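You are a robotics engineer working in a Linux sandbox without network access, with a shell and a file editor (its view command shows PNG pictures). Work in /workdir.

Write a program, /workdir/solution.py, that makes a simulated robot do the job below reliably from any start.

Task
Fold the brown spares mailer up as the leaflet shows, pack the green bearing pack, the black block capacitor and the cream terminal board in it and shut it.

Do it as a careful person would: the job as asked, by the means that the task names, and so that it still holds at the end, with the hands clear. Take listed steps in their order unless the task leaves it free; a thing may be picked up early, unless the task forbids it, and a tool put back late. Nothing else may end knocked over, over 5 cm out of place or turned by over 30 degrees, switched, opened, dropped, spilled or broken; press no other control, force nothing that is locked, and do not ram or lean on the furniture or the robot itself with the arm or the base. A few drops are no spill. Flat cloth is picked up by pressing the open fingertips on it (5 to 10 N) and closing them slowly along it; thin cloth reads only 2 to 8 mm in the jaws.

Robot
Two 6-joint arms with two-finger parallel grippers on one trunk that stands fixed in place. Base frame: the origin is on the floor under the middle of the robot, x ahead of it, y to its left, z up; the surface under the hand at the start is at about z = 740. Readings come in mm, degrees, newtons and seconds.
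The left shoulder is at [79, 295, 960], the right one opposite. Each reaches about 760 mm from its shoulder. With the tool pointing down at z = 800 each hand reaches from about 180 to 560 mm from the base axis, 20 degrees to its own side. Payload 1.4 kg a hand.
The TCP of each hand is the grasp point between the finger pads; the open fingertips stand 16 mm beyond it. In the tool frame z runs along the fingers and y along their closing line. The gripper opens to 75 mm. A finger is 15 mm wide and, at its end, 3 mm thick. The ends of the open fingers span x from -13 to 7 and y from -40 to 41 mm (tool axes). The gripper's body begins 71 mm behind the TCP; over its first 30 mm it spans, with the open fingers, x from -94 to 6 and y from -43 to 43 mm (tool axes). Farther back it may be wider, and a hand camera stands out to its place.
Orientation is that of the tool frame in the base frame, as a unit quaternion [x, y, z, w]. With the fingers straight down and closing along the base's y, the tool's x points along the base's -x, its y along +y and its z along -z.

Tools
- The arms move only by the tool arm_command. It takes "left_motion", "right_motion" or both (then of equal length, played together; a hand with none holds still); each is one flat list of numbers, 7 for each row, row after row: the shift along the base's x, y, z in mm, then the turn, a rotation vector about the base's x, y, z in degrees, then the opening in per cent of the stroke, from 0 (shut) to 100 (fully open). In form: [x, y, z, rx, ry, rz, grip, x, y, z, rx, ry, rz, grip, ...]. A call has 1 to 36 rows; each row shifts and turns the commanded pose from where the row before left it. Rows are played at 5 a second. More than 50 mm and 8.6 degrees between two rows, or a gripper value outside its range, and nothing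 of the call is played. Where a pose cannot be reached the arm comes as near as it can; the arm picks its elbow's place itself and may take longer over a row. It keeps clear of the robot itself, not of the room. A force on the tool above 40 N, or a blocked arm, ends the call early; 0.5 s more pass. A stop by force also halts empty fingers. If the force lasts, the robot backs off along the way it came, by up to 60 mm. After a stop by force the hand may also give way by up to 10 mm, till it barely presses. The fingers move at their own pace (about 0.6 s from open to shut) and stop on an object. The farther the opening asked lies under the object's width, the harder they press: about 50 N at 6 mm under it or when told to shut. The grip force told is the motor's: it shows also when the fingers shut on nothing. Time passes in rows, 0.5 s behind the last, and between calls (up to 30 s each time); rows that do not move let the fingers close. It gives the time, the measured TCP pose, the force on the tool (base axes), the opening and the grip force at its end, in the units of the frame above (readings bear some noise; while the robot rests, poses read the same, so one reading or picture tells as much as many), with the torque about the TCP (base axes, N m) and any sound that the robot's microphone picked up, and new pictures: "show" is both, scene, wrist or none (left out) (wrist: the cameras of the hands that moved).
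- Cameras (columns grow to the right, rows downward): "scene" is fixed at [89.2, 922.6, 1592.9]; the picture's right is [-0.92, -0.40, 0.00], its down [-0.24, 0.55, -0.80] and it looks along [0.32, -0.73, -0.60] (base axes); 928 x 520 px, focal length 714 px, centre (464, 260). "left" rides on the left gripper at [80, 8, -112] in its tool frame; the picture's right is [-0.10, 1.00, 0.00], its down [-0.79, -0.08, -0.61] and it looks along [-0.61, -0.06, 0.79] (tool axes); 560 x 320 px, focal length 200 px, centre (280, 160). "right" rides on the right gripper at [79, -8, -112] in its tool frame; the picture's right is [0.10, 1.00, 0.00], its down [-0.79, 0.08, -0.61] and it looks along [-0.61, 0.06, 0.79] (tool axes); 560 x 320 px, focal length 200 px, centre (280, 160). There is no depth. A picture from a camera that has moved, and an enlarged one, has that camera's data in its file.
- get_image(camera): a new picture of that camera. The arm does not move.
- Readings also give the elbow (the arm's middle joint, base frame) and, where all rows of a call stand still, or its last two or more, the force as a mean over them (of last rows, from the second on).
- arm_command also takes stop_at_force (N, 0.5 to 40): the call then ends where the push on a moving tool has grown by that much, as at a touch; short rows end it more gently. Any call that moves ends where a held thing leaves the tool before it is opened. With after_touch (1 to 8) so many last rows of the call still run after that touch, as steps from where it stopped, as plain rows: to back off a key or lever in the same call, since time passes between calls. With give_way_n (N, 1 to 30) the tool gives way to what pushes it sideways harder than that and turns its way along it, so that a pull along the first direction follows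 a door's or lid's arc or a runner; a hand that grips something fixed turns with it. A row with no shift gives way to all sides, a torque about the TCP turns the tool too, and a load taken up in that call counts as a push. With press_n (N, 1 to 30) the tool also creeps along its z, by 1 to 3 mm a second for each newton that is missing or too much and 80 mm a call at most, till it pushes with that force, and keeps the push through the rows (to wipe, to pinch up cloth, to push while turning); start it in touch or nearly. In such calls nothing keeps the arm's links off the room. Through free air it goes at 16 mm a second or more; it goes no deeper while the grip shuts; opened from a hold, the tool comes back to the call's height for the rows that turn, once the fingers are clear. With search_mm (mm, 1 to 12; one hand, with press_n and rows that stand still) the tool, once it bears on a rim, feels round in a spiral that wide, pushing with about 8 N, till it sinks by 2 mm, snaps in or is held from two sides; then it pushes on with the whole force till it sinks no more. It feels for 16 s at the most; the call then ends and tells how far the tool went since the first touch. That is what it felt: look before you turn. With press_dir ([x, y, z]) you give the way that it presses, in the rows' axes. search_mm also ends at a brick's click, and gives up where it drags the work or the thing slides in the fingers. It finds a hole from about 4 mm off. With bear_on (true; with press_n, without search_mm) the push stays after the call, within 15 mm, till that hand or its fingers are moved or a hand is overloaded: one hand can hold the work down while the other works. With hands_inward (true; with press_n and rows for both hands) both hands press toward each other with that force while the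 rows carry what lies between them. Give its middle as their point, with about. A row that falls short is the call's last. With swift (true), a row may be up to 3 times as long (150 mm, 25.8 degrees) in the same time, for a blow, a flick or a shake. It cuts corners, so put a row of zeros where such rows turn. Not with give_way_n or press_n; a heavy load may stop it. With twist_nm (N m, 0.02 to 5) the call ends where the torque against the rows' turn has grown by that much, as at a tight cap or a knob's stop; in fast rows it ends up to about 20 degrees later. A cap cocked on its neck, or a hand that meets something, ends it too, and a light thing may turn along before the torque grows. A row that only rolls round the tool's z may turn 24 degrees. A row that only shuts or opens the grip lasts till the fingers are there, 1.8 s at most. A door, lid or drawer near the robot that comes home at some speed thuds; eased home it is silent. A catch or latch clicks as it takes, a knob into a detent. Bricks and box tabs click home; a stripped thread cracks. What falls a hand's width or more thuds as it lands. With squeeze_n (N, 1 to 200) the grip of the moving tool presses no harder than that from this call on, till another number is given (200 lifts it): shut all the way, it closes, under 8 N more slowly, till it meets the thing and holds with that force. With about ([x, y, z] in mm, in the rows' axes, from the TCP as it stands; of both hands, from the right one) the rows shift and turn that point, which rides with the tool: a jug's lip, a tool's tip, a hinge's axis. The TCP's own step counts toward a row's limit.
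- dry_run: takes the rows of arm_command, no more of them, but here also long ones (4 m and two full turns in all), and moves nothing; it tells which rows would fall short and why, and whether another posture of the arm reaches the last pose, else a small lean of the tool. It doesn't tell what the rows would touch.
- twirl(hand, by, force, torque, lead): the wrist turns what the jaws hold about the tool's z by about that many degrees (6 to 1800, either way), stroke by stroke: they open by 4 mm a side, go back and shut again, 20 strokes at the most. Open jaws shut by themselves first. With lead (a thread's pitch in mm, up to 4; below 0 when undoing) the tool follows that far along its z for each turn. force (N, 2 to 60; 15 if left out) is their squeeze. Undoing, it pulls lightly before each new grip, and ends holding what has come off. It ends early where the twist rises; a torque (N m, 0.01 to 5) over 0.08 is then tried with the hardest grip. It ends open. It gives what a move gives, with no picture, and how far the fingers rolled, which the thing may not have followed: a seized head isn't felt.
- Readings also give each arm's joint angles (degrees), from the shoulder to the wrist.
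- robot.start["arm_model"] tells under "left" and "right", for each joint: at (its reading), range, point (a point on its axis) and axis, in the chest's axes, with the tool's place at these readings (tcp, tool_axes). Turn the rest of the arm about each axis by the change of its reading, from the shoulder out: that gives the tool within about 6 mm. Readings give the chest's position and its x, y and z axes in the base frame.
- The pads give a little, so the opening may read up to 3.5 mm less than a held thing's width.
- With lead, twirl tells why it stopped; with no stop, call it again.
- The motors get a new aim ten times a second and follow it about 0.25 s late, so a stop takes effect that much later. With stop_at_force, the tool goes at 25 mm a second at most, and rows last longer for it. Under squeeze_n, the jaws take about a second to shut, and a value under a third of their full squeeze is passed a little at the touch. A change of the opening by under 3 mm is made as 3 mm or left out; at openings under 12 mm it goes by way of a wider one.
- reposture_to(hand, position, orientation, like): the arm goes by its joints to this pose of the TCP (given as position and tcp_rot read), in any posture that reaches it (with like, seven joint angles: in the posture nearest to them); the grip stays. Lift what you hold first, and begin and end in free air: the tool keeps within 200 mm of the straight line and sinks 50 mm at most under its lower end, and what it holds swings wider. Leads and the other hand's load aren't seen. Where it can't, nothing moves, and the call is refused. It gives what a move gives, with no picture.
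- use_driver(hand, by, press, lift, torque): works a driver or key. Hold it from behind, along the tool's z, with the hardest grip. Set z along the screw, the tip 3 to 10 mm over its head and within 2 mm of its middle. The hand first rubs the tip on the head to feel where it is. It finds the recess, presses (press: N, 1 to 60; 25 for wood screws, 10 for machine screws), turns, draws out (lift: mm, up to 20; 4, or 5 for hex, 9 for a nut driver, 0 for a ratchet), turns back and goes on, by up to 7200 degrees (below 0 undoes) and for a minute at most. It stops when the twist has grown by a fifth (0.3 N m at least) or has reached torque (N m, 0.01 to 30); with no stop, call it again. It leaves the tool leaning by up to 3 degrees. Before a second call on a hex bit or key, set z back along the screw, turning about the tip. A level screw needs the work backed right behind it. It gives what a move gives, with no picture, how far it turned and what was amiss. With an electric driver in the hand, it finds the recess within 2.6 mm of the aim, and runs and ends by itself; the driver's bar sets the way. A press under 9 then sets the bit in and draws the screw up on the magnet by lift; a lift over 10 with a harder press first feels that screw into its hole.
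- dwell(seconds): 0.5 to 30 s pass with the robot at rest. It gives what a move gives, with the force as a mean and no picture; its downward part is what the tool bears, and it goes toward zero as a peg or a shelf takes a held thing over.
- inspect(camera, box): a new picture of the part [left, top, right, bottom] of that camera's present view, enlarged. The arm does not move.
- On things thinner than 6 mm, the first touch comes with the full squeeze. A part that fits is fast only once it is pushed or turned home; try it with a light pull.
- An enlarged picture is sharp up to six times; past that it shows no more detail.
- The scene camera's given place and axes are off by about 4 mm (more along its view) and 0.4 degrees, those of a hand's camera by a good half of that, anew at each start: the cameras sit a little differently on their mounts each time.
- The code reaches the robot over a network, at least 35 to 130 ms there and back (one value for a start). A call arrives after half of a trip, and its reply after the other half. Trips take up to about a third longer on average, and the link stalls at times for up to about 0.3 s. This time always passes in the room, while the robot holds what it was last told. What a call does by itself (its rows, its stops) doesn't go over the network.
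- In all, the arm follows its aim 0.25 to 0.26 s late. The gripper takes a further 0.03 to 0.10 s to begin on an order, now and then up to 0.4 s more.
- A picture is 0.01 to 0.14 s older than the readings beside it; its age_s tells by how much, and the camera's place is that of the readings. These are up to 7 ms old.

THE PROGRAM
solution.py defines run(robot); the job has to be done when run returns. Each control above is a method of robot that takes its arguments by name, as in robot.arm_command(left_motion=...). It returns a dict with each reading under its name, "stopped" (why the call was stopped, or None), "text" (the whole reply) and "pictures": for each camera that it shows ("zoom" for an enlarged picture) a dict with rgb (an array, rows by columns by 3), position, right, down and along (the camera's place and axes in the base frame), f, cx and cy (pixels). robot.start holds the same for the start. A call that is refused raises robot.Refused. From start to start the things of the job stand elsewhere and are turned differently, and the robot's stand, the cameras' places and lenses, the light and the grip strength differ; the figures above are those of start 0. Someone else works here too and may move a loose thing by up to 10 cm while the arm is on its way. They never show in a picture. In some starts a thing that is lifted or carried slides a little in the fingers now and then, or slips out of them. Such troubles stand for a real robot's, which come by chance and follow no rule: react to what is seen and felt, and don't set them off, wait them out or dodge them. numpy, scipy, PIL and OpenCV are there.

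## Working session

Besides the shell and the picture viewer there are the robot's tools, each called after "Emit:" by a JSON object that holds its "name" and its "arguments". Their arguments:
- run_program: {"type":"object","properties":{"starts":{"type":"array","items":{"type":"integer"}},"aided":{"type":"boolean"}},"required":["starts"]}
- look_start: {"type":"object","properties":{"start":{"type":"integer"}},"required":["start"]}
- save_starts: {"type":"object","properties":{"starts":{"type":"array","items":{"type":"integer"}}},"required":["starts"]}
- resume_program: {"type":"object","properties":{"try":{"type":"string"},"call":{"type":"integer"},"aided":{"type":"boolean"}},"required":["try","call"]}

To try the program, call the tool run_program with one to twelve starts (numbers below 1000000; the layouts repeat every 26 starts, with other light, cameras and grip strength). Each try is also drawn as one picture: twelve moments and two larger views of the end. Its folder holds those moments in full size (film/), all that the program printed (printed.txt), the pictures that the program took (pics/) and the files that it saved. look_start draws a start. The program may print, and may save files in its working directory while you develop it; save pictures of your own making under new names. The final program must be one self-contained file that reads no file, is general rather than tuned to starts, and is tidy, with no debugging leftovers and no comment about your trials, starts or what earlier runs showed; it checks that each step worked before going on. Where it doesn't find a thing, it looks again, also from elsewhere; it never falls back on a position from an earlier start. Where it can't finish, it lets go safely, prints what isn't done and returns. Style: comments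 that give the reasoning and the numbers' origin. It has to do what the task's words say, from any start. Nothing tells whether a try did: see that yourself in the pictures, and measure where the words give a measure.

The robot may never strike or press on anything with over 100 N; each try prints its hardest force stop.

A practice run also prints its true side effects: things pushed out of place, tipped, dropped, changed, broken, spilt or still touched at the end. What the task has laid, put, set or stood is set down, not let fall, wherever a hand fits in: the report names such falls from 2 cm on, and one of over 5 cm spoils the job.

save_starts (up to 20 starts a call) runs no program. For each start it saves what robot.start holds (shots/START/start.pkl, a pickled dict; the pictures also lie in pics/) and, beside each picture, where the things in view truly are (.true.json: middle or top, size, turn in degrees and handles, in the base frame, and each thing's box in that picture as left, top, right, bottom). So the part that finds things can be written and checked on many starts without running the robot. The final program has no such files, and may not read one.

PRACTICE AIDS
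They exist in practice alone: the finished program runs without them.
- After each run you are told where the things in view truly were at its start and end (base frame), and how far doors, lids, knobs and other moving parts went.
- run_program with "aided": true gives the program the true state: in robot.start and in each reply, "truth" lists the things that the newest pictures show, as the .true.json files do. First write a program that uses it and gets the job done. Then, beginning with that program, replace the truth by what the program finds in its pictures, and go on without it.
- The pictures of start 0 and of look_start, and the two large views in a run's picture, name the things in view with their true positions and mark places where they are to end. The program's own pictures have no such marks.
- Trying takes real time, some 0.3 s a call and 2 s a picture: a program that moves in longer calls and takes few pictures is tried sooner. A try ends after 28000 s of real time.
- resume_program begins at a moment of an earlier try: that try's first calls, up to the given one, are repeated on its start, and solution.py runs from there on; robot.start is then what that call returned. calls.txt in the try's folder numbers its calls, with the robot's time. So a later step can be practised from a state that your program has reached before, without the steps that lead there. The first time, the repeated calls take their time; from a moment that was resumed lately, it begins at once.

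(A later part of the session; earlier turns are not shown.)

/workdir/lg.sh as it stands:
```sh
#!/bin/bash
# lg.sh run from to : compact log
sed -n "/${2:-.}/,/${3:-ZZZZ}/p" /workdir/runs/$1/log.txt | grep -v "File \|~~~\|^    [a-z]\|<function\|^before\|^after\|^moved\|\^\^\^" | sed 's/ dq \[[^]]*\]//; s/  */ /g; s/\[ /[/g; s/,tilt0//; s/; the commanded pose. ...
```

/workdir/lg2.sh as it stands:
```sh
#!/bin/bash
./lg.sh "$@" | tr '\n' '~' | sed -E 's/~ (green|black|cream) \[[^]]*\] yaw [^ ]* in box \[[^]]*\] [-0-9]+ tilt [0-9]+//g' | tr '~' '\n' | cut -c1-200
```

Emit:
{"name": "run_program", "arguments": {"starts": [57,65,74,76,27,33,68,37], "aided": true}}

```text
start 57: the program ran to its end; ended at 170 s after 64 calls; force stops 0; side effects: none; picture: runs/075_start57/film.png
truly, at the start (base frame, mm): brown spares mailer middle [412.0, 86.0, 742.0], turned -84.0 degrees; green bearing pack middle [565.0, 330.0, 749.0], turned -128.0 degrees; brown spares mailer inside top [416.0, 87.0, 743.0], turned -84.0 degrees; black block capacitor middle [476.0, 472.0, 750.0], turned -70.0 degrees; cream terminal board middle [504.0, -232.0, 751.0], turned 81.0 degrees; brown spares mailer right front ear middle [340.0, -32.0, 742.0], turned to -0.0 degrees (shut 90.0, open 0.0); brown spares mailer left front ear middle [317.0, 187.0, 742.0], turned to -0.0 degrees (shut 90.0, open 0.0); brown spares mailer left inner wall middle [393.0, 267.0, 742.0], turned to -0.0 degrees (shut 90.0, open 0.0); brown spares mailer front wall middle [327.0, 78.0, 742.0], turned to -0.0 degrees (shut 90.0, open 0.0); brown spares mailer left wall top middle [396.0, 235.0, 742.0], turned to -0.0 degrees (shut 90.0, open 0.0); brown spares mailer left outer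 wall middle [400.0, 203.0, 742.0], turned to -0.0 degrees (shut 90.0, open 0.0); brown spares mailer right outer wall middle [424.0, -30.0, 742.0], turned to -0.0 degrees (shut 90.0, open 0.0); brown spares mailer right wall top middle [428.0, -63.0, 742.0], turned to -0.0 degrees (shut 90.0, open 0.0); brown spares mailer right inner wall middle [431.0, -94.0, 742.0], turned to -0.0 degrees (shut 90.0, open 0.0); brown spares mailer left back ear middle [484.0, 204.0, 742.0], turned to -0.0 degrees (shut 90.0, open 0.0); brown spares mailer right back ear middle [507.0, -14.0, 742.0], turned to -0.0 degrees (shut 90.0, open 0.0)
truly, at the end (base frame, mm): brown spares mailer middle [412.0, 86.0, 742.0], turned -84.0 degrees; green bearing pack middle [565.0, 330.0, 749.0], turned -128.0 degrees; black block capacitor middle [476.0, 472.0, 750.0], turned -70.0 degrees; cream terminal board middle [504.0, -232.0, 751.0], turned 81.0 degrees; brown spares mailer left back ear middle [484.0, 204.0, 742.0], turned to -0.0 degrees (shut 90.0, open 0.0); brown spares mailer left outer wall middle [400.0, 203.0, 742.0], turned to -0.0 degrees (shut 90.0, open 0.0); brown spares mailer left wall top middle [396.0, 235.0, 742.0], turned to -0.0 degrees (shut 90.0, open 0.0); brown spares mailer left inner wall middle [393.0, 267.0, 742.0], turned to -0.0 degrees (shut 90.0, open 0.0); brown spares mailer right inner wall middle [431.0, -94.0, 742.0], turned to -0.0 degrees (shut 90.0, open 0.0); brown spares mailer back wall middle [497.0, 95.0, 742.0], turned to -0.1 degrees (shut 90.0, open 0.0); brown spares mailer left lid wing middle [571.0, 202.0, 742.0], turned to -0.0 degrees (shut 90.0, open 0.0); brown spares mailer right wall top middle [428.0, -63.0, 742.0],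 turned to -0.0 degrees (shut 90.0, open 0.0); brown spares mailer right outer wall middle [424.0, -30.0, 742.0], turned to -0.0 degrees (shut 90.0, open 0.0); brown spares mailer lid middle [580.0, 104.0, 742.0], turned to -0.0 degrees (shut 90.0, open 0.0); brown spares mailer front wall middle [327.0, 78.0, 742.0], turned to -0.0 degrees (shut 90.0, open 0.0); brown spares mailer right back ear middle [507.0, -14.0, 742.0], turned to -0.0 degrees (shut 90.0, open 0.0)
truly, parts that move: brown spares mailer right front ear turns from 90 (shut) to 0 (open) degrees: -0 at the start, -0 to -0 on the way, -0 at the end; brown spares mailer left front ear turns from 90 (shut) to 0 (open) degrees: -0 at the start, -0 to -0 on the way, -0 at the end; brown spares mailer left inner wall turns from 90 (shut) to 0 (open) degrees: -0 at the start, -0 to -0 on the way, -0 at the end; brown spares mailer front wall turns from 90 (shut) to 0 (open) degrees: -0 at the start, -0 to -0 on the way, -0 at the end; brown spares mailer left wall top turns from 90 (shut) to 0 (open) degrees: -0 at the start, -0 to -0 on the way, -0 at the end; brown spares mailer left outer wall turns from 90 (shut) to 0 (open) degrees: -0 at the start, -0 to -0 on the way, -0 at the end; brown spares mailer right outer wall turns from 90 (shut) to 0 (open) degrees: -0 at the start, -0 to -0 on the way, -0 at the end; brown spares mailer right wall top turns from 90 (shut) to 0 (open) degrees: -0 at the start, -0 to -0 on the way, -0 at the end

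start 65: the program ran to its end; ended at 160 s after 61 calls; force stops 0; side effects: none; picture: runs/075_start65/film.png
truly, at the start (base frame, mm): brown spares mailer middle [408.0, 33.0, 742.0], turned -70.0 degrees; green bearing pack middle [488.0, 294.0, 749.0], turned -94.0 degrees; brown spares mailer inside top [411.0, 34.0, 743.0], turned -70.0 degrees; black block capacitor middle [391.0, 344.0, 750.0], turned -33.0 degrees; cream terminal board middle [475.0, -297.0, 751.0], turned 77.0 degrees; brown spares mailer right front ear middle [367.0, -100.0, 742.0], turned to -0.0 degrees (shut 90.0, open 0.0); brown spares mailer front wall middle [328.0, 3.0, 742.0], turned to -0.0 degrees (shut 90.0, open 0.0); brown spares mailer right outer wall middle [449.0, -77.0, 742.0], turned to -0.0 degrees (shut 90.0, open 0.0); brown spares mailer left inner wall middle [344.0, 203.0, 742.0], turned to -0.0 degrees (shut 90.0, open 0.0); brown spares mailer right wall top middle [460.0, -108.0, 742.0], turned to -0.0 degrees (shut 90.0, open 0.0); brown spares mailer left wall top middle [355.0, 173.0, 742.0], turned to -0.0 degrees (shut 90.0, open 0.0); brown spares mailer right inner wall middle [471.0, -138.0, 742.0], turned to -0.0 degrees (shut 90.0, open 0.0); brown spares mailer left outer wall middle [367.0, 143.0, 742.0], turned to -0.0 degrees (shut 90.0, open 0.0); brown spares mailer left front ear middle [291.0, 106.0, 742.0], turned to -0.0 degrees (shut 90.0, open 0.0); brown spares mailer left back ear middle [448.0, 165.0, 742.0], turned to -0.0 degrees (shut 90.0, open 0.0); brown spares mailer right back ear middle [525.0, -41.0, 742.0], turned to -0.0 degrees (shut 90.0, open 0.0)
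truly, at the end (base frame, mm): brown spares mailer middle [408.0, 33.0, 742.0], turned -70.0 degrees; green bearing pack middle [488.0, 294.0, 749.0], turned -94.0 degrees; brown spares mailer inside top [411.0, 34.0, 743.0], turned -70.0 degrees; black block capacitor middle [391.0, 344.0, 750.0], turned -33.0 degrees; cream terminal board middle [475.0, -297.0, 751.0], turned 77.0 degrees; brown spares mailer left back ear middle [448.0, 165.0, 742.0], turned to -0.0 degrees (shut 90.0, open 0.0); brown spares mailer right inner wall middle [471.0, -138.0, 742.0], turned to -0.0 degrees (shut 90.0, open 0.0); brown spares mailer right wall top middle [460.0, -108.0, 742.0], turned to -0.0 degrees (shut 90.0, open 0.0); brown spares mailer left lid wing middle [533.0, 184.0, 742.0], turned to -0.0 degrees (shut 90.0, open 0.0); brown spares mailer left wall top middle [355.0, 173.0, 742.0], turned to -0.0 degrees (shut 90.0, open 0.0); brown spares mailer left outer wall middle [367.0, 143.0, 742.0], turned to -0.0 degrees (shut 90.0, open 0.0); brown spares mailer left inner wall middle [344.0, 203.0, 742.0], turned to -0.0 degrees (shut 90.0, open 0.0); brown spares mailer right outer wall middle [449.0, -77.0, 742.0], turned to -0.0 degrees (shut 90.0, open 0.0); brown spares mailer right front ear middle [367.0, -100.0, 742.0], turned to -0.0 degrees (shut 90.0, open 0.0); brown spares mailer back wall middle [488.0, 63.0, 742.0], turned to -0.1 degrees (shut 90.0, open 0.0); brown spares mailer lid middle [567.0, 92.0, 742.0], turned to -0.0 degrees (shut 90.0, open 0.0)
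truly, parts that move: brown spares mailer right front ear turns from 90 (shut) to 0 (open) degrees: -0 at the start, -0 to -0 on the way, -0 at the end; brown spares mailer front wall turns from 90 (shut) to 0 (open) degrees: -0 at the start, -0 to -0 on the way, -0 at the end; brown spares mailer right outer wall turns from 90 (shut) to 0 (open) degrees: -0 at the start, -0 to -0 on the way, -0 at the end; brown spares mailer left inner wall turns from 90 (shut) to 0 (open) degrees: -0 at the start, -0 to -0 on the way, -0 at the end; brown spares mailer right wall top turns from 90 (shut) to 0 (open) degrees: -0 at the start, -0 to -0 on the way, -0 at the end; brown spares mailer left wall top turns from 90 (shut) to 0 (open) degrees: -0 at the start, -0 to -0 on the way, -0 at the end; brown spares mailer right inner wall turns from 90 (shut) to 0 (open) degrees: -0 at the start, -0 to -0 on the way, -0 at the end; brown spares mailer left outer wall turns from 90 (shut) to 0 (open) degrees: -0 at the start, -0 to -0 on the way, -0 at the end

start 74: the program ran to its end; ended at 159 s after 61 calls; force stops 0; side effects: none; picture: runs/075_start74/film.png
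truly, at the start (base frame, mm): brown spares mailer middle [359.0, 154.0, 742.0], turned -94.0 degrees; green bearing pack middle [386.0, 357.0, 752.0], turned 35.0 degrees; brown spares mailer inside top [363.0, 154.0, 743.0], turned -94.0 degrees; black block capacitor middle [274.0, 348.0, 750.0], turned 35.0 degrees; cream terminal board middle [505.0, -191.0, 751.0], turned -138.0 degrees; brown spares mailer right front ear middle [267.0, 51.0, 742.0], turned to -0.0 degrees (shut 90.0, open 0.0); brown spares mailer left wall top middle [371.0, 304.0, 742.0], turned to -0.0 degrees (shut 90.0, open 0.0); brown spares mailer left front ear middle [284.0, 270.0, 742.0], turned to -0.0 degrees (shut 90.0, open 0.0); brown spares mailer left inner wall middle [373.0, 335.0, 741.0], turned to 0.0 degrees (shut 90.0, open 0.0); brown spares mailer left outer wall middle [368.0, 271.0, 742.0], turned to 0.0 degrees (shut 90.0, open 0.0); brown spares mailer right wall top middle [348.0, 5.0, 742.0], turned to 0.0 degrees (shut 90.0, open 0.0); brown spares mailer right outer wall middle [351.0, 37.0, 742.0], turned to -0.0 degrees (shut 90.0, open 0.0); brown spares mailer right inner wall middle [346.0, -27.0, 742.0], turned to 0.0 degrees (shut 90.0, open 0.0); brown spares mailer left back ear middle [452.0, 257.0, 741.0], turned to 0.0 degrees (shut 90.0, open 0.0); brown spares mailer front wall middle [275.0, 161.0, 742.0], turned to -0.0 degrees (shut 90.0, open 0.0); brown spares mailer right back ear middle [435.0, 38.0, 741.0], turned to 0.0 degrees (shut 90.0, open 0.0)
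truly, at the end (base frame, mm): brown spares mailer middle [359.0, 154.0, 742.0], turned -94.0 degrees; green bearing pack middle [386.0, 357.0, 752.0], turned 35.0 degrees; brown spares mailer inside top [363.0, 154.0, 743.0], turned -94.0 degrees; black block capacitor middle [274.0, 348.0, 750.0], turned 35.0 degrees; cream terminal board middle [505.0, -191.0, 751.0], turned -138.0 degrees; brown spares mailer back wall middle [445.0, 148.0, 741.0], turned to 0.0 degrees (shut 90.0, open 0.0); brown spares mailer left back ear middle [452.0, 257.0, 741.0], turned to 0.0 degrees (shut 90.0, open 0.0); brown spares mailer lid middle [528.0, 142.0, 741.0], turned to -0.0 degrees (shut 90.0, open 0.0); brown spares mailer left lid wing middle [537.0, 239.0, 741.0], turned to 0.0 degrees (shut 90.0, open 0.0); brown spares mailer left outer wall middle [368.0, 271.0, 742.0], turned to 0.0 degrees (shut 90.0, open 0.0); brown spares mailer left wall top middle [371.0, 304.0, 742.0], turned to -0.0 degrees (shut 90.0, open 0.0); brown spares mailer left inner wall middle [373.0, 335.0, 741.0], turned to 0.0 degrees (shut 90.0, open 0.0); brown spares mailer right back ear middle [435.0, 38.0, 741.0], turned to 0.0 degrees (shut 90.0, open 0.0); brown spares mailer right lid wing middle [522.0, 43.0, 741.0], turned to 0.0 degrees (shut 90.0, open 0.0); brown spares mailer tuck flap middle [608.0, 136.0, 741.0], turned to -0.0 degrees (shut 90.0, open 0.0); brown spares mailer front wall middle [275.0, 161.0, 742.0], turned to -0.0 degrees (shut 90.0, open 0.0)
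truly, parts that move: brown spares mailer right front ear turns from 90 (shut) to 0 (open) degrees: -0 at the start, -0 to -0 on the way, -0 at the end; brown spares mailer left wall top turns from 90 (shut) to 0 (open) degrees: -0 at the start, -0 to -0 on the way, -0 at the end; brown spares mailer left front ear turns from 90 (shut) to 0 (open) degrees: -0 at the start, -0 to -0 on the way, -0 at the end; brown spares mailer left inner wall turns from 90 (shut) to 0 (open) degrees: 0 at the start, 0 to 0 on the way, 0 at the end; brown spares mailer left outer wall turns from 90 (shut) to 0 (open) degrees: 0 at the start, 0 to 0 on the way, 0 at the end; brown spares mailer right wall top turns from 90 (shut) to 0 (open) degrees: 0 at the start, 0 to 0 on the way, 0 at the end; brown spares mailer right outer wall turns from 90 (shut) to 0 (open) degrees: -0 at the start, -0 to -0 on the way, -0 at the end; brown spares mailer right inner wall turns from 90 (shut) to 0 (open) degrees: 0 at the start, 0 to 0 on the way, 0 at the end

start 76: the program ran to its end; ended at 170 s after 64 calls; force stops 0; side effects: none; picture: runs/075_start76/film.png
truly, at the start (base frame, mm): brown spares mailer middle [499.0, -73.0, 742.0], turned 59.0 degrees; green bearing pack middle [474.0, 231.0, 749.0], turned 51.0 degrees; brown spares mailer inside top [496.0, -71.0, 743.0], turned 59.0 degrees; black block capacitor middle [620.0, 203.0, 750.0], turned -24.0 degrees; cream terminal board middle [536.0, -452.0, 751.0], turned 161.0 degrees; brown spares mailer tuck flap middle [286.0, 57.0, 742.0], turned to 0.0 degrees (shut 90.0, open 0.0); brown spares mailer left lid wing middle [303.0, -68.0, 742.0], turned to -0.0 degrees (shut 90.0, open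 0.0); brown spares mailer left back ear middle [370.0, -123.0, 742.0], turned to -0.0 degrees (shut 90.0, open 0.0); brown spares mailer lid middle [355.0, 15.0, 742.0], turned to -0.0 degrees (shut 90.0, open 0.0); brown spares mailer right lid wing middle [405.0, 99.0, 742.0], turned to -0.0 degrees (shut 90.0, open 0.0); brown spares mailer left wall top middle [421.0, -201.0, 742.0], turned to -0.0 degrees (shut 90.0, open 0.0); brown spares mailer left outer wall middle [438.0, -173.0, 742.0], turned to -0.0 degrees (shut 90.0, open 0.0); brown spares mailer left inner wall middle [405.0, -228.0, 742.0], turned to -0.0 degrees (shut 90.0, open 0.0); brown spares mailer back wall middle [426.0, -29.0, 742.0], turned to -0.1 degrees (shut 90.0, open 0.0); brown spares mailer right back ear middle [484.0, 64.0, 742.0], turned to -0.0 degrees (shut 90.0, open 0.0); brown spares mailer left front ear middle [514.0, -211.0, 742.0], turned to -0.0 degrees (shut 90.0, open 0.0)
truly, at the end (base frame, mm): brown spares mailer middle [499.0, -73.0, 742.0], turned 59.0 degrees; green bearing pack middle [474.0, 231.0, 749.0], turned 51.0 degrees; brown spares mailer inside top [496.0, -71.0, 743.0], turned 59.0 degrees; black block capacitor middle [620.0, 203.0, 750.0], turned -24.0 degrees; cream terminal board middle [536.0, -452.0, 751.0], turned 161.0 degrees; brown spares mailer left outer wall middle [438.0, -173.0, 742.0], turned to -0.0 degrees (shut 90.0, open 0.0); brown spares mailer left wall top middle [421.0, -201.0, 742.0], turned to -0.0 degrees (shut 90.0, open 0.0); brown spares mailer left inner wall middle [405.0, -228.0, 742.0], turned to -0.0 degrees (shut 90.0, open 0.0); brown spares mailer left front ear middle [514.0, -211.0, 742.0], turned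 to -0.0 degrees (shut 90.0, open 0.0); brown spares mailer left back ear middle [370.0, -123.0, 742.0], turned to -0.0 degrees (shut 90.0, open 0.0); brown spares mailer right lid wing middle [405.0, 99.0, 742.0], turned to -0.0 degrees (shut 90.0, open 0.0); brown spares mailer right back ear middle [484.0, 64.0, 742.0], turned to -0.0 degrees (shut 90.0, open 0.0); brown spares mailer front wall middle [572.0, -117.0, 742.0], turned to -0.0 degrees (shut 90.0, open 0.0); brown spares mailer back wall middle [426.0, -29.0, 742.0], turned to -0.1 degrees (shut 90.0, open 0.0); brown spares mailer right inner wall middle [594.0, 82.0, 742.0], turned to -0.0 degrees (shut 90.0, open 0.0); brown spares mailer left lid wing middle [303.0, -68.0, 742.0], turned to -0.0 degrees (shut 90.0, open 0.0)
truly, parts that move: brown spares mailer tuck flap turns from 90 (shut) to 0 (open) degrees: 0 at the start, 0 to 0 on the way, 0 at the end; brown spares mailer left lid wing turns from 90 (shut) to 0 (open) degrees: -0 at the start, -0 to -0 on the way, -0 at the end; brown spares mailer left back ear turns from 90 (shut) to 0 (open) degrees: -0 at the start, -0 to -0 on the way, -0 at the end; brown spares mailer lid turns from 90 (shut) to 0 (open) degrees: -0 at the start, -0 to -0 on the way, -0 at the end; brown spares mailer right lid wing turns from 90 (shut) to 0 (open) degrees: -0 at the start, -0 to -0 on the way, -0 at the end; brown spares mailer left wall top turns from 90 (shut) to 0 (open) degrees: -0 at the start, -0 to -0 on the way, -0 at the end; brown spares mailer left outer wall turns from 90 (shut) to 0 (open) degrees: -0 at the start, -0 to -0 on the way, -0 at the end; brown spares mailer left inner wall turns from 90 (shut) to 0 (open) degrees: -0 at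 the start, -0 to -0 on the way, -0 at the end

start 27: the program ran to its end; ended at 159 s after 61 calls; force stops 0; side effects: none; picture: runs/075_start27/film.png
truly, at the start (base frame, mm): brown spares mailer middle [431.0, -9.0, 742.0], turned -158.0 degrees; green bearing pack middle [389.0, 268.0, 749.0], turned -34.0 degrees; brown spares mailer inside top [433.0, -13.0, 743.0], turned -158.0 degrees; black block capacitor middle [547.0, 202.0, 750.0], turned 5.0 degrees; cream terminal board middle [363.0, -365.0, 751.0], turned 88.0 degrees; brown spares mailer right back ear middle [362.0, -128.0, 742.0], turned to -0.0 degrees (shut 90.0, open 0.0); brown spares mailer right lid wing middle [405.0, -204.0, 742.0], turned to -0.0 degrees (shut 90.0, open 0.0); brown spares mailer right wall top middle [293.0, -66.0, 742.0], turned to -0.0 degrees (shut 90.0, open 0.0); brown spares mailer right outer wall middle [323.0, -54.0, 742.0], turned to -0.0 degrees (shut 90.0, open 0.0); brown spares mailer front wall middle [399.0, 70.0, 742.0], turned to -0.0 degrees (shut 90.0, open 0.0); brown spares mailer right inner wall middle [263.0, -78.0, 742.0], turned to -0.0 degrees (shut 90.0, open 0.0); brown spares mailer back wall middle [464.0, -88.0, 742.0], turned to -0.1 degrees (shut 90.0, open 0.0); brown spares mailer lid middle [496.0, -166.0, 742.0], turned to -0.0 degrees (shut 90.0, open 0.0); brown spares mailer left front ear middle [501.0, 111.0, 742.0], turned to -0.0 degrees (shut 90.0, open 0.0); brown spares mailer right front ear middle [298.0, 27.0, 742.0], turned to -0.0 degrees (shut 90.0, open 0.0); brown spares mailer tuck flap middle [526.0, -240.0, 742.0], turned to 0.0 degrees (shut 90.0, open 0.0)
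truly, at the end (base frame, mm): brown spares mailer middle [431.0, -9.0, 742.0], turned -158.0 degrees; green bearing pack middle [389.0, 268.0, 749.0], turned -34.0 degrees; brown spares mailer inside top [433.0, -13.0, 743.0], turned -158.0 degrees; black block capacitor middle [547.0, 202.0, 750.0], turned 5.0 degrees; cream terminal board middle [363.0, -365.0, 751.0], turned 88.0 degrees; brown spares mailer right lid wing middle [405.0, -204.0, 742.0], turned to -0.0 degrees (shut 90.0, open 0.0); brown spares mailer lid middle [496.0, -166.0, 742.0], turned to -0.0 degrees (shut 90.0, open 0.0); brown spares mailer left front ear middle [501.0, 111.0, 742.0], turned to -0.0 degrees (shut 90.0, open 0.0); brown spares mailer tuck flap middle [526.0, -240.0, 742.0], turned to 0.0 degrees (shut 90.0, open 0.0); brown spares mailer right back ear middle [362.0, -128.0, 742.0], turned to -0.0 degrees (shut 90.0, open 0.0); brown spares mailer back wall middle [464.0, -88.0, 742.0], turned to -0.1 degrees (shut 90.0, open 0.0); brown spares mailer front wall middle [399.0, 70.0, 742.0], turned to -0.0 degrees (shut 90.0, open 0.0); brown spares mailer left lid wing middle [587.0, -129.0, 742.0], turned to -0.0 degrees (shut 90.0, open 0.0); brown spares mailer left outer wall middle [540.0, 36.0, 742.0], turned to -0.0 degrees (shut 90.0, open 0.0); brown spares mailer left wall top middle [570.0, 48.0, 742.0], turned to -0.0 degrees (shut 90.0, open 0.0); brown spares mailer right outer wall middle [323.0, -54.0, 742.0], turned to -0.0 degrees (shut 90.0, open 0.0)
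truly, parts that move: brown spares mailer right back ear turns from 90 (shut) to 0 (open) degrees: -0 at the start, -0 to -0 on the way, -0 at the end; brown spares mailer right lid wing turns from 90 (shut) to 0 (open) degrees: -0 at the start, -0 to -0 on the way, -0 at the end; brown spares mailer right wall top turns from 90 (shut) to 0 (open) degrees: -0 at the start, -0 to -0 on the way, -0 at the end; brown spares mailer right outer wall turns from 90 (shut) to 0 (open) degrees: -0 at the start, -0 to -0 on the way, -0 at the end; brown spares mailer front wall turns from 90 (shut) to 0 (open) degrees: -0 at the start, -0 to -0 on the way, -0 at the end; brown spares mailer right inner wall turns from 90 (shut) to 0 (open) degrees: -0 at the start, -0 to -0 on the way, -0 at the end; brown spares mailer back wall turns from 90 (shut) to 0 (open) degrees: -0.1 at the start, -0.1 to -0.1 on the way, -0.1 at the end; brown spares mailer lid turns from 90 (shut) to 0 (open) degrees: -0 at the start, -0 to -0 on the way, -0 at the end

start 33: the program ran to its end; ended at 156 s after 61 calls; force stops 0; side effects: none; picture: runs/075_start33/film.png
truly, at the start (base frame, mm): brown spares mailer middle [446.0, 5.0, 742.0], turned -40.0 degrees; green bearing pack middle [331.0, 467.0, 749.0], turned -127.0 degrees; brown spares mailer inside top [449.0, 8.0, 743.0], turned -40.0 degrees; black block capacitor middle [511.0, 346.0, 750.0], turned -160.0 degrees; cream terminal board middle [403.0, -174.0, 751.0], turned 160.0 degrees; brown spares mailer left front ear middle [308.0, 11.0, 742.0], turned to -0.0 degrees (shut 90.0, open 0.0); brown spares mailer front wall middle [391.0, -60.0, 742.0], turned to -0.0 degrees (shut 90.0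, open 0.0); brown spares mailer left inner wall middle [308.0, 122.0, 742.0], turned to -0.0 degrees (shut 90.0, open 0.0); brown spares mailer left outer wall middle [357.0, 80.0, 742.0], turned to -0.0 degrees (shut 90.0, open 0.0); brown spares mailer left wall top middle [332.0, 101.0, 742.0], turned to -0.0 degrees (shut 90.0, open 0.0); brown spares mailer left back ear middle [417.0, 140.0, 742.0], turned to -0.0 degrees (shut 90.0, open 0.0); brown spares mailer left lid wing middle [482.0, 198.0, 742.0], turned to -0.0 degrees (shut 90.0, open 0.0); brown spares mailer right front ear middle [476.0, -131.0, 742.0], turned to -0.0 degrees (shut 90.0, open 0.0); brown spares mailer back wall middle [502.0, 70.0, 742.0], turned to -0.1 degrees (shut 90.0, open 0.0); brown spares mailer right outer wall middle [536.0, -71.0, 742.0], turned to -0.0 degrees (shut 90.0, open 0.0); brown spares mailer lid middle [556.0, 134.0, 742.0], turned to -0.0 degrees (shut 90.0, open 0.0)
truly, at the end (base frame, mm): brown spares mailer middle [446.0, 5.0, 742.0], turned -40.0 degrees; green bearing pack middle [331.0, 467.0, 749.0], turned -127.0 degrees; brown spares mailer inside top [449.0, 8.0, 743.0], turned -40.0 degrees; black block capacitor middle [511.0, 346.0, 750.0], turned -160.0 degrees; cream terminal board middle [403.0, -174.0, 751.0], turned 160.0 degrees; brown spares mailer left lid wing middle [482.0, 198.0, 742.0], turned to -0.0 degrees (shut 90.0, open 0.0); brown spares mailer left back ear middle [417.0, 140.0, 742.0], turned to -0.0 degrees (shut 90.0, open 0.0); brown spares mailer right front ear middle [476.0, -131.0, 742.0], turned to -0.0 degrees (shut 90.0, open 0.0); brown spares mailer lid middle [556.0, 134.0, 742.0], turned to -0.0 degrees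 (shut 90.0, open 0.0); brown spares mailer back wall middle [502.0, 70.0, 742.0], turned to -0.1 degrees (shut 90.0, open 0.0); brown spares mailer front wall middle [391.0, -60.0, 742.0], turned to -0.0 degrees (shut 90.0, open 0.0); brown spares mailer left outer wall middle [357.0, 80.0, 742.0], turned to -0.0 degrees (shut 90.0, open 0.0); brown spares mailer left wall top middle [332.0, 101.0, 742.0], turned to -0.0 degrees (shut 90.0, open 0.0); brown spares mailer right outer wall middle [536.0, -71.0, 742.0], turned to -0.0 degrees (shut 90.0, open 0.0); brown spares mailer right wall top middle [561.0, -92.0, 742.0], turned to -0.0 degrees (shut 90.0, open 0.0); brown spares mailer left inner wall middle [308.0, 122.0, 742.0], turned to -0.0 degrees (shut 90.0, open 0.0)
truly, parts that move: brown spares mailer left front ear turns from 90 (shut) to 0 (open) degrees: -0 at the start, -0 to -0 on the way, -0 at the end; brown spares mailer front wall turns from 90 (shut) to 0 (open) degrees: -0 at the start, -0 to -0 on the way, -0 at the end; brown spares mailer left inner wall turns from 90 (shut) to 0 (open) degrees: -0 at the start, -0 to -0 on the way, -0 at the end; brown spares mailer left outer wall turns from 90 (shut) to 0 (open) degrees: -0 at the start, -0 to -0 on the way, -0 at the end; brown spares mailer left wall top turns from 90 (shut) to 0 (open) degrees: -0 at the start, -0 to -0 on the way, -0 at the end; brown spares mailer left back ear turns from 90 (shut) to 0 (open) degrees: -0 at the start, -0 to -0 on the way, -0 at the end; brown spares mailer left lid wing turns from 90 (shut) to 0 (open) degrees: -0 at the start, -0 to -0 on the way, -0 at the end; brown spares mailer right front ear turns from 90 (shut) to 0 (open) degrees: -0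 at the start, -0 to -0 on the way, -0 at the end

start 68: the program ran to its end; ended at 167 s after 61 calls; force stops 0; side effects: none; picture: runs/075_start68/film.png
truly, at the start (base frame, mm): brown spares mailer middle [380.0, 100.0, 742.0], turned -111.0 degrees; green bearing pack middle [540.0, 225.0, 749.0], turned -122.0 degrees; brown spares mailer inside top [384.0, 99.0, 743.0], turned -111.0 degrees; black block capacitor middle [589.0, 393.0, 750.0], turned 100.0 degrees; cream terminal board middle [489.0, -236.0, 751.0], turned 22.0 degrees; brown spares mailer right front ear middle [262.0, 29.0, 742.0], turned to -0.0 degrees (shut 90.0, open 0.0); brown spares mailer right wall top middle [325.0, -39.0, 742.0], turned to -0.0 degrees (shut 90.0, open 0.0); brown spares mailer right outer wall middle [337.0, -9.0, 742.0], turned to -0.0 degrees (shut 90.0, open 0.0); brown spares mailer right inner wall middle [314.0, -69.0, 742.0], turned to -0.0 degrees (shut 90.0, open 0.0); brown spares mailer front wall middle [301.0, 131.0, 742.0], turned to -0.0 degrees (shut 90.0, open 0.0); brown spares mailer right back ear middle [418.0, -33.0, 742.0], turned to -0.0 degrees (shut 90.0, open 0.0); brown spares mailer back wall middle [460.0, 69.0, 742.0], turned to -0.1 degrees (shut 90.0, open 0.0); brown spares mailer right lid wing middle [503.0, -53.0, 742.0], turned to -0.0 degrees (shut 90.0, open 0.0); brown spares mailer left front ear middle [342.0, 233.0, 742.0], turned to -0.0 degrees (shut 90.0, open 0.0); brown spares mailer left outer wall middle [423.0, 210.0, 742.0], turned to -0.0 degrees (shut 90.0, open 0.0); brown spares mailer lid middle [538.0, 38.0, 742.0], turned to -0.0 degrees (shut 90.0, open 0.0)
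truly, at the end (base frame, mm): brown spares mailer middle [380.0, 100.0, 742.0], turned -111.0 degrees; green bearing pack middle [540.0, 225.0, 749.0], turned -122.0 degrees; brown spares mailer inside top [384.0, 99.0, 743.0], turned -111.0 degrees; black block capacitor middle [589.0, 393.0, 750.0], turned 100.0 degrees; cream terminal board middle [489.0, -236.0, 751.0], turned 22.0 degrees; brown spares mailer left outer wall middle [423.0, 210.0, 742.0], turned to -0.0 degrees (shut 90.0, open 0.0); brown spares mailer left wall top middle [435.0, 240.0, 742.0], turned to -0.0 degrees (shut 90.0, open 0.0); brown spares mailer left back ear middle [498.0, 172.0, 742.0], turned to -0.0 degrees (shut 90.0, open 0.0); brown spares mailer left inner wall middle [446.0, 269.0, 742.0], turned to -0.0 degrees (shut 90.0, open 0.0); brown spares mailer left front ear middle [342.0, 233.0, 742.0], turned to -0.0 degrees (shut 90.0, open 0.0); brown spares mailer back wall middle [460.0, 69.0, 742.0], turned to -0.1 degrees (shut 90.0, open 0.0); brown spares mailer right lid wing middle [503.0, -53.0, 742.0], turned to -0.0 degrees (shut 90.0, open 0.0); brown spares mailer left lid wing middle [574.0, 130.0, 742.0], turned to -0.0 degrees (shut 90.0, open 0.0); brown spares mailer right back ear middle [418.0, -33.0, 742.0], turned to -0.0 degrees (shut 90.0, open 0.0); brown spares mailer front wall middle [301.0, 131.0, 742.0], turned to -0.0 degrees (shut 90.0, open 0.0); brown spares mailer right inner wall middle [314.0, -69.0, 742.0], turned to -0.0 degrees (shut 90.0, open 0.0)
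truly, parts that move: brown spares mailer right front ear turns from 90 (shut) to 0 (open) degrees: -0 at the start, -0 to -0 on the way, -0 at the end; brown spares mailer right wall top turns from 90 (shut) to 0 (open) degrees: -0 at the start, -0 to -0 on the way, -0 at the end; brown spares mailer right outer wall turns from 90 (shut) to 0 (open) degrees: -0 at the start, -0 to -0 on the way, -0 at the end; brown spares mailer right inner wall turns from 90 (shut) to 0 (open) degrees: -0 at the start, -0 to -0 on the way, -0 at the end; brown spares mailer front wall turns from 90 (shut) to 0 (open) degrees: -0 at the start, -0 to -0 on the way, -0 at the end; brown spares mailer right back ear turns from 90 (shut) to 0 (open) degrees: -0 at the start, -0 to -0 on the way, -0 at the end; brown spares mailer back wall turns from 90 (shut) to 0 (open) degrees: -0.1 at the start, -0.1 to -0.1 on the way, -0.1 at the end; brown spares mailer right lid wing turns from 90 (shut) to 0 (open) degrees: -0 at the start, -0 to -0 on the way, -0 at the end

start 37: the program ran to its end; ended at 156 s after 61 calls; force stops 0; side effects: none; picture: runs/075_start37/film.png
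truly, at the start (base frame, mm): brown spares mailer middle [435.0, 146.0, 741.0], turned -99.0 degrees; green bearing pack middle [474.0, 382.0, 749.0], turned 94.0 degrees; brown spares mailer inside top [439.0, 145.0, 743.0], turned -99.0 degrees; black block capacitor middle [624.0, 225.0, 753.0], turned 132.0 degrees; cream terminal board middle [526.0, -251.0, 751.0], turned -37.0 degrees; brown spares mailer left front ear middle [369.0, 268.0, 742.0], turned to 0.0 degrees (shut 90.0, open 0.0); brown spares mailer left outer wall middle [454.0, 262.0, 742.0], turned to 0.0 degrees (shut 90.0, open 0.0); brown spares mailer front wall middle [351.0, 159.0, 742.0], turned to -0.0 degrees (shut 90.0, open 0.0); brown spares mailer left wall top middle [459.0, 294.0, 742.0], turned to -0.0 degrees (shut 90.0, open 0.0); brown spares mailer right front ear middle [335.0, 51.0, 742.0], turned to -0.0 degrees (shut 90.0, open 0.0); brown spares mailer left inner wall middle [464.0, 325.0, 742.0], turned to -0.0 degrees (shut 90.0, open 0.0); brown spares mailer right inner wall middle [407.0, -34.0, 741.0], turned to 0.0 degrees (shut 90.0, open 0.0); brown spares mailer right wall top middle [412.0, -2.0, 741.0], turned to -0.0 degrees (shut 90.0, open 0.0); brown spares mailer left back ear middle [536.0, 241.0, 742.0], turned to 0.0 degrees (shut 90.0, open 0.0); brown spares mailer right outer wall middle [417.0, 30.0, 741.0], turned to -0.0 degrees (shut 90.0, open 0.0); brown spares mailer back wall middle [520.0, 132.0, 741.0], turned to -0.0 degrees (shut 90.0, open 0.0)
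truly, at the end (base frame, mm): brown spares mailer middle [435.0, 146.0, 741.0], turned -99.0 degrees; green bearing pack middle [474.0, 382.0, 749.0], turned 94.0 degrees; brown spares mailer inside top [439.0, 145.0, 743.0], turned -99.0 degrees; black block capacitor middle [624.0, 225.0, 753.0], turned 132.0 degrees; cream terminal board middle [526.0, -251.0, 751.0], turned -37.0 degrees; brown spares mailer left outer wall middle [454.0, 262.0, 742.0], turned to 0.0 degrees (shut 90.0, open 0.0); brown spares mailer back wall middle [520.0, 132.0, 741.0], turned to -0.0 degrees (shut 90.0, open 0.0); brown spares mailer left wall top middle [459.0, 294.0, 742.0], turned to -0.0 degrees (shut 90.0, open 0.0); brown spares mailer left back ear middle [536.0, 241.0, 742.0], turned to 0.0 degrees (shut 90.0, open 0.0); brown spares mailer front wall middle [351.0, 159.0, 742.0], turned to -0.0 degrees (shut 90.0, open 0.0); brown spares mailer left front ear middle [369.0, 268.0, 742.0], turned to 0.0 degrees (shut 90.0, open 0.0); brown spares mailer left inner wall middle [464.0, 325.0, 742.0], turned to -0.0 degrees (shut 90.0, open 0.0); brown spares mailer right inner wall middle [407.0, -34.0, 741.0], turned to 0.0 degrees (shut 90.0, open 0.0); brown spares mailer right outer wall middle [417.0, 30.0, 741.0], turned to -0.0 degrees (shut 90.0, open 0.0); brown spares mailer lid middle [603.0, 119.0, 742.0], turned to 0.0 degrees (shut 90.0, open 0.0); brown spares mailer left lid wing middle [619.0, 216.0, 741.0], turned to -0.0 degrees (shut 90.0, open 0.0)
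truly, parts that move: brown spares mailer left front ear turns from 90 (shut) to 0 (open) degrees: 0 at the start, 0 to 0 on the way, 0 at the end; brown spares mailer left outer wall turns from 90 (shut) to 0 (open) degrees: 0 at the start, 0 to 0 on the way, 0 at the end; brown spares mailer front wall turns from 90 (shut) to 0 (open) degrees: -0 at the start, -0 to -0 on the way, -0 at the end; brown spares mailer left wall top turns from 90 (shut) to 0 (open) degrees: -0 at the start, -0 to -0 on the way, -0 at the end; brown spares mailer right front ear turns from 90 (shut) to 0 (open) degrees: -0 at the start, -0 to -0 on the way, -0 at the end; brown spares mailer left inner wall turns from 90 (shut) to 0 (open) degrees: -0 at the start, -0 to -0 on the way, -0 at the end; brown spares mailer right inner wall turns from 90 (shut) to 0 (open) degrees: 0 at the start, 0 to 0 on the way, 0 at the end; brown spares mailer right wall top turns from 90 (shut) to 0 (open) degrees: -0 at the start, -0 to -0 on the way, -0 at the end
```

```bash
cd /workdir; for r in runs/075_start*; do echo $r; sed -n '/cream \[/,$p' $r/log.txt | grep -v '^      cream\|green [^b]' | cut -c1-150 | sed -E 's/   spot (green|black|cream) [a-z ]+/ s \1 /' | grep -v POSTURE | awk '/ s /{printf "%s;",$0; next}{print}' | grep -v "^   cream.*xx" | head -14; done
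```

```text
runs/075_start27
 s green 1.81 [382. 267.] 57;  FOUND green bearing pack [ 0.  -1.1]
 s black 1.42 [539. 201.] 6;  FOUND black block capacitor [-1.  -1.1]
 s cream 1.39 [ 356. -366.] 90;  FOUND cream terminal board [ 0.  -1.1]
   black *1.37/z*1.20 0.58(496,106)/z0.67 0.37(692,-160)/z0.40 true [540.  202.1]
   cream *1.74/z*1.70 0.65(497,103) 0.00(796,-408) true [ 356.  -364.9]
   black *1.45/z*1.64 0.34(703,-158)/z0.39 0.71(437,-30)/z0.72 true [540.  202.1]
   cream *1.77 0.65(497,103) 0.84(388,264) true [ 356.  -364.9]
   black *1.48/z*1.54 0.35(715,-123)/z0.36 0.64(675,-580)/z0.56 true [540.  202.1]
   cream *1.77 0.85(389,263) 0.65(497,103) true [ 356.  -364.9]
== <function run.<locals>.test at 0x7f8c478f4220> done, cpu 115
runs/075_start33
 s green 1.39 [327. 471.] 54;  FOUND green bearing pack [ 1.1 -0.8]
 s black 1.58 [506. 350.] 201;  FOUND black block capacitor [ 0.1 -0.8]
 s cream 1.32 [ 397. -168.] 159;  FOUND cream terminal board [-0.9  1.2]
   black *1.39/z*1.43 0.87(713,-131)/z0.84 0.47(469,608)/z0.44 true [505.9 350.8]
   cream *1.44/z*1.27 0.00(380,596) 0.00(544,596) true [ 397.9 -169.2]
   black *1.49/z*1.53 0.42(450,605)/z0.40 0.44(415,605)/z0.41 true [505.9 350.8]
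   cream *1.57 0.00(380,596) 0.00(508,596) true [ 397.9 -169.2]
   black *1.53/z*1.59 0.42(449,605)/z0.41 0.45(420,605)/z0.45 true [505.9 350.8]
   cream *1.57 0.00(380,596) 0.00(516,596) true [ 397.9 -169.2]
== <function run.<locals>.test at 0x7f4371d60220> done, cpu 109
runs/075_start37
 s green 1.19 [478. 384.] 0;  FOUND green bearing pack [ 1.1 -0.1]
 s black 1.36 [633. 231.] 312;  FOUND black block capacitor [6.1 3.9]
 s cream 1.80 [ 530. -247.] 144;  FOUND cream terminal board [1.1 1.9]
   black *1.23/z*1.29 0.43(816,29)/z0.55 0.89(545,-248)/z0.76 true [626.9 227.1]
   cream *1.64/z*1.29 0.79(631,237) 0.54(333,-19) true [ 528.9 -248.9]
   black *1.19/z*1.15 0.93(469,-55)/z0.84 0.47(816,26)/z0.45 true [626.9 227.1]
   cream *1.60 0.79(635,240) 0.80(334,-18) true [ 528.9 -248.9]
   black *1.37/z*1.26 0.82(798,-134)/z0.81 0.48(816,16)/z0.36 true [626.9 227.1]
   cream *1.71 0.83(634,239) 0.80(334,-18) true [ 528.9 -248.9]
== <function run.<locals>.test at 0x7fceee760220> done, cpu 111
runs/075_start57
 s green 1.73 [563. 318.] 54;  FOUND green bearing pack [0.9 0.2]
 s black 0.63 [ 773. -184.] 201; s black 1.28 [473. 457.] 288;  FOUND black block capacitor [-0.1 -2.8]
 s cream 1.77 [ 502. -243.] 81;  FOUND cream terminal board [0.9 1.2]
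   black 0.75(792,-193)/z0.77 *1.28/z*1.44 0.28(761,-130)/z0.40 true [473.1 459.8]
   cream *1.75/z*1.58 0.41(779,240) 0.38(525,204) true [ 501.1 -244.2]
   black *1.29/z*1.45 0.75(792,-193)/z0.60 0.61(716,134)/z0.54 true [473.1 459.8]
   cream *1.75 0.00(796,380) 0.46(815,273) true [ 501.1 -244.2]
   black *1.42/z*1.51 0.70(791,-194)/z0.70 0.91(343,69)/z0.70 true [473.1 459.8]
   cream *1.63 0.00(796,376) 0.46(815,273) true [ 501.1 -244.2]
== <function run.<locals>.test at 0x7f7b55fd4220> done, cpu 124
runs/075_start65
 s green 1.70 [488. 288.] 87;  FOUND green bearing pack [ 1.1 -0.5]
 s black 1.46 [391. 339.] 324;  FOUND black block capacitor [1.1 0.5]
 s cream 1.62 [ 473. -300.] 75;  FOUND cream terminal board [-0.9  2.5]
   black *1.36/z*1.48 0.31(710,-182)/z0.33 0.72(739,-244)/z0.64 true [389.9 338.5]
   cream *1.80/z*1.74 0.58(691,76) 0.61(679,127) true [ 473.9 -302.5]
   black *1.55/z*1.62 0.56(810,-380)/z0.49 0.84(741,-255)/z0.61 true [389.9 338.5]
   cream *1.80 0.57(691,76) 0.48(799,316) true [ 473.9 -302.5]
   black *1.49/z*1.56 0.49(811,-392)/z0.48 0.70(744,-245)/z0.66 true [389.9 338.5]
   cream *1.75 0.53(697,80) 0.53(805,319) true [ 473.9 -302.5]
== <function run.<locals>.test at 0x7fa7ad674220> done, cpu 118
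runs/075_start68
 s green 1.77 [541. 225.] 57;  FOUND green bearing pack [ 1.1 -1.9]
 s black 1.26 [598. 394.] 282;  FOUND black block capacitor [ 9.1 -0.9]
 s cream 1.74 [ 488. -233.] 21;  FOUND cream terminal board [-0.9  1.1]
   black *1.65/z*1.58 0.82(679,-177)/z0.70 0.74(551,-576)/z0.00 true [588.9 394.9]
   cream *1.63/z*1.38 0.68(768,351) 0.00(796,-344) true [ 488.9 -234.1]
   black *1.65/z*1.53 0.89(683,-183)/z0.86 0.42(804,-338)/z0.35 true [588.9 394.9]
   cream *1.57 0.63(525,-484) 0.74(770,354) true [ 488.9 -234.1]
   black *1.54/z*1.57 0.84(684,-182)/z0.76 0.31(667,-100)/z0.39 true [588.9 394.9]
   cream *1.71 0.52(774,360) 0.65(771,344) true [ 488.9 -234.1]
== <function run.<locals>.test at 0x7f8875ef0220> done, cpu 121
runs/075_start74
 s green 1.47 [387. 363.] 33;  FOUND green bearing pack [-0.7 -1.4]
 s black 1.36 [274. 355.] 33;  FOUND black block capacitor [-1.7 -0.4]
 s cream 1.73 [ 506. -182.] 42;  FOUND cream terminal board [-0.7  1.6]
   black *1.46/z*1.54 0.56(694,-124)/z0.52 0.48(800,-132)/z0.62 true [275.7 355.4]
   cream *1.61/z*1.33 0.64(775,411) 0.45(495,268) true [ 506.7 -183.6]
   black *1.46/z*1.50 0.45(809,-284)/z0.38 0.84(694,-124)/z0.76 true [275.7 355.4]
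   cream *1.58 0.51(513,-416) 0.64(775,411) true [ 506.7 -183.6]
   black *1.46/z*1.52 0.51(811,-283)/z0.44 0.35(700,-52)/z0.34 true [275.7 355.4]
   cream *1.59 0.64(775,411) 0.55(516,-420) true [ 506.7 -183.6]
== <function run.<locals>.test at 0x7fa81ad60220> done, cpu 113
runs/075_start76
 s green 1.81 [467. 225.] 51;  FOUND green bearing pack [-0.2  0.2]
 s black 1.46 [613. 198.] 336;  FOUND black block capacitor [-0.2  1.2]
 s cream 0.56 [563. 112.] 63; s cream 1.86 [ 531. -456.] 162;  FOUND cream terminal board [1.8 2.2]
   black *1.41/z*1.32 0.29(736,-196)/z0.34 0.72(739,-303)/z0.68 true [613.2 196.8]
   cream *1.86/z*1.75 0.57(816,232) 0.65(562,-574) true [ 529.2 -458.2]
   black *1.50/z*1.66 0.39(719,-227)/z0.42 0.81(743,-305)/z0.59 true [613.2 196.8]
   cream *1.85 0.57(799,249) 0.55(394,-18) true [ 529.2 -458.2]
   black *1.56/z*1.63 0.31(720,-231)/z0.36 0.66(748,-305)/z0.63 true [613.2 196.8]
   cream *1.86 0.57(799,249) 0.47(747,-239) true [ 529.2 -458.2]
== <function run.<locals>.test at 0x7fec9a7d4220> done, cpu 126
```

```bash
cd /workdir; ./lg2.sh 074_start61 | grep -n -B7 -A3 "TROUBLE" | cut -c1-170 | head -110
```

```text
11- spot cream terminal board 1.65 [265. -212.] 132
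12- err [0.9 1.1] 1.0
13-edge 190.0 goal (352-5j)
14- gains [0, 2, 508] best 7
15- spot cream terminal board 1.82 [266. -212.] 132
16- err [1.9 1.1] 1.0
17- !! 20 right hand OOR: row 2 (row 2: the arm would meet the robot's body; short by 6.0 mm and 0.0 degrees)
18:TROUBLE Stopped('an arm fell short of its pose')
19- spot cream terminal board 1.66 [265. -215.] 129
20- err [0.9 -1.9] -2.0
21- gains [0, 2, 499] best 7
22- spot cream terminal board 1.83 [266. -212.] 132
23- err [1.9 1.1] 1.0
24- !! 31 right hand OOR: row 2 (row 2: the arm would meet the robot's body; short by 9.0 mm and 1.0 degrees)
25:TROUBLE Stopped('an arm fell short of its pose')
26- spot cream terminal board 1.68 [264. -214.] 132
27- err [-0.1 -0.9] 1.0
28- gains [0, 2, 499] best 7
29- spot cream terminal board 1.81 [266. -212.] 132
30- err [1.9 1.1] 1.0
31- !! 42 right hand OOR: row 2 (row 2: the arm would meet the robot's body; short by 6.0 mm and 0.0 degrees)
32:TROUBLE Stopped('an arm fell short of its pose')
33- spot cream terminal board 1.68 [265. -215.] 132
34- err [0.9 -1.9] 1.0
35- gains [0, 2, 499] best 7
36- spot cream terminal board 1.82 [266. -212.] 132
37- err [1.9 1.1] 1.0
38- !! 53 right hand OOR: row 2 (row 2: the arm would meet the robot's body; short by 7.0 mm and 0.0 degrees)
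39:TROUBLE Stopped('an arm fell short of its pose')
40- spot cream terminal board 1.65 [265. -215.] 132
41- err [0.9 -1.9] 1.0
42- gains [0, 2, 499] best 7
43- spot cream terminal board 1.82 [266. -212.] 132
44- err [1.9 1.1] 1.0
45- !! 64 right hand OOR: row 2 (row 2: the arm would meet the robot's body; short by 7.0 mm and 0.0 degrees)
46:TROUBLE Stopped('an arm fell short of its pose')
47- spot cream terminal board 1.70 [265. -214.] 129
48- err [0.9 -0.9] -2.0
49- gains [0, 2, 499] best 7
50- spot cream terminal board 1.83 [266. -212.] 132
51- err [1.9 1.1] 1.0
52- !! 75 right hand OOR: row 2 (row 2: the arm would meet the robot's body; short by 7.0 mm and 1.0 degrees)
53:TROUBLE Stopped('an arm fell short of its pose')
54- spot cream terminal board 1.70 [265. -215.] 129
55- err [0.9 -1.9] -2.0
56- gains [0, 2, 499] best 7
57- spot cream terminal board 1.83 [266. -212.] 132
58- err [1.9 1.1] 1.0
59- !! 86 right hand OOR: row 2 (row 2: the arm would meet the robot's body; short by 8.0 mm and 1.0 degrees)
60:TROUBLE Stopped('an arm fell short of its pose')
61- spot cream terminal board 1.67 [265. -215.] 129
62- err [0.9 -1.9] -2.0
63- flat 597 [403.2 150.9] -165.84921040749805
--
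102-[look LLW] c182 t390 box(358,-6,-86) LLW18  share 0.96 (360,-5,-86) LLW16 FW18 BW-0 lid1 | d(2.2,0.9,-0.2) 
103-CHECKPOINT wing call 182
104-felt -1.2
105-[under] c189 t402 box(358,-6,-86) LLW23  l tip [94.9 178.5 20.7] miss [-1.9 -0.5 -1.4] F [-1.3 0.4 -0.3] gap 35.9
106-[wing held] c190 t404 box(358,-6,-86) LLW37  l tip [96.7 180.4 17. ] miss [-2.2 -2.1 -2.1] F [-1.3 0.4 -1.3] gap 2.4
107-[lifted] c191 t408 box(358,-6,-86) BW59 LLW40 lid-6  l tip [96.2 109. 115.3] miss [-1.9 -3.4 -1.8] F [0.7 -3.6 1.3] gap 2.4
108- !! 193 left hand OOR: row 1 (row 1: the arm can't take that pose from this posture; short by 0.0 mm and 4.0 degrees)
109:TROUBLE Stopped('an arm fell short of its pose')
110-[look BW] c201 t421 box(359,-6,-87) BW23 LLW19 lid-1  share 0.94 (361,-6,-87) BW22 FW18 lid1 | d(1.8,0.5,0.4) 
111-[flat] c208 t435 box(360,-7,-88) BW135 lid-14  l tip [67.7 30.3 34.7] miss [-1.7 -3.6 -0.3] F [-0.7 -7.4 -8.5] gap 0.0
112-[look BW] c213 t451 box(360,-7,-88) LBE-2 lid-2  share 0.92 (362,-6,-88) BW76 FW18 lid0 | d(1.5,0.9,0.3) BW-60 LBE+3
--
181- spot green bearing pack 1.57 [403. 36.] 3
182- err [1.9 0.1] 0.0
183- out -0.19166760284365125
184-[look ] c381 t797 box(405,-4,-88)   share 0.90 (407,-3,-88) FW89 BW90 lid-24 | d(1.8,1.1,-0.3) tuck-3 LLW-3
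185- spot cream terminal board 1.82 [266. -212.] 132
186- err [1.9 1.1] 1.0
187- !! 386 right hand OOR: row 1 (row 1: the arm would meet the robot's body; short by 7.0 mm and 1.0 degrees)
188:TROUBLE Stopped('an arm fell short of its pose')
189- spot cream terminal board 1.66 [265. -214.] 129
190- err [0.9 -0.9] -2.0
191-[look ] c397 t812 box(405,-4,-88)   share 0.91 (407,-3,-88) FW89 BW90 lid-24 | d(2.2,0.6,-0.3) LLW-3
192- spot cream terminal board 1.83 [266. -212.] 132
193- err [1.9 1.1] 1.0
194- !! 403 right hand OOR: row 1 (row 1: the arm would meet the robot's body; short by 8.0 mm and 2.0 degrees)
195:TROUBLE Stopped('an arm fell short of its pose')
196- spot cream terminal board 1.69 [265. -214.] 129
197- err [0.9 -0.9] -2.0
198-[look ] c414 t831 box(405,-4,-88)   share 0.90 (407,-3,-88) FW89 BW90 lid-24 | d(2.0,0.8,-0.3) LLW-3
199- spot cream terminal board 1.82 [266. -212.] 132
200- err [1.9 1.1] 1.0
201- !! 419 right hand OOR: row 1 (row 1: the arm would meet the robot's body; short by 3.0 mm and 1.0 degrees)
202:TROUBLE Stopped('an arm fell short of its pose')
203- spot cream terminal board 1.69 [265. -215.] 132
204- err [0.9 -1.9] 1.0
205-[look ] c430 t849 box(405,-4,-88)   share 0.91 (407,-3,-88) FW89 BW90 lid-24 | d(1.8,0.7,-0.3) LLW-3
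206- spot cream terminal board 1.83 [266. -212.] 132
207- err [1.9 1.1] 1.0
208- !! 435 right hand OOR: row 1 (row 1: the arm would meet the robot's body; short by 3.0 mm and 0.0 degrees)
209:TROUBLE Stopped('an arm fell short of its pose')
210- spot cream terminal board 1.68 [264. -214.] 129
211- err [-0.1 -0.9] -2.0
212-[look ] c446 t867 box(405,-4,-88)   share 0.91 (407,-4,-88) FW89 BW90 lid-24 | d(2.1,0.3,-0.3) LLW-3
```

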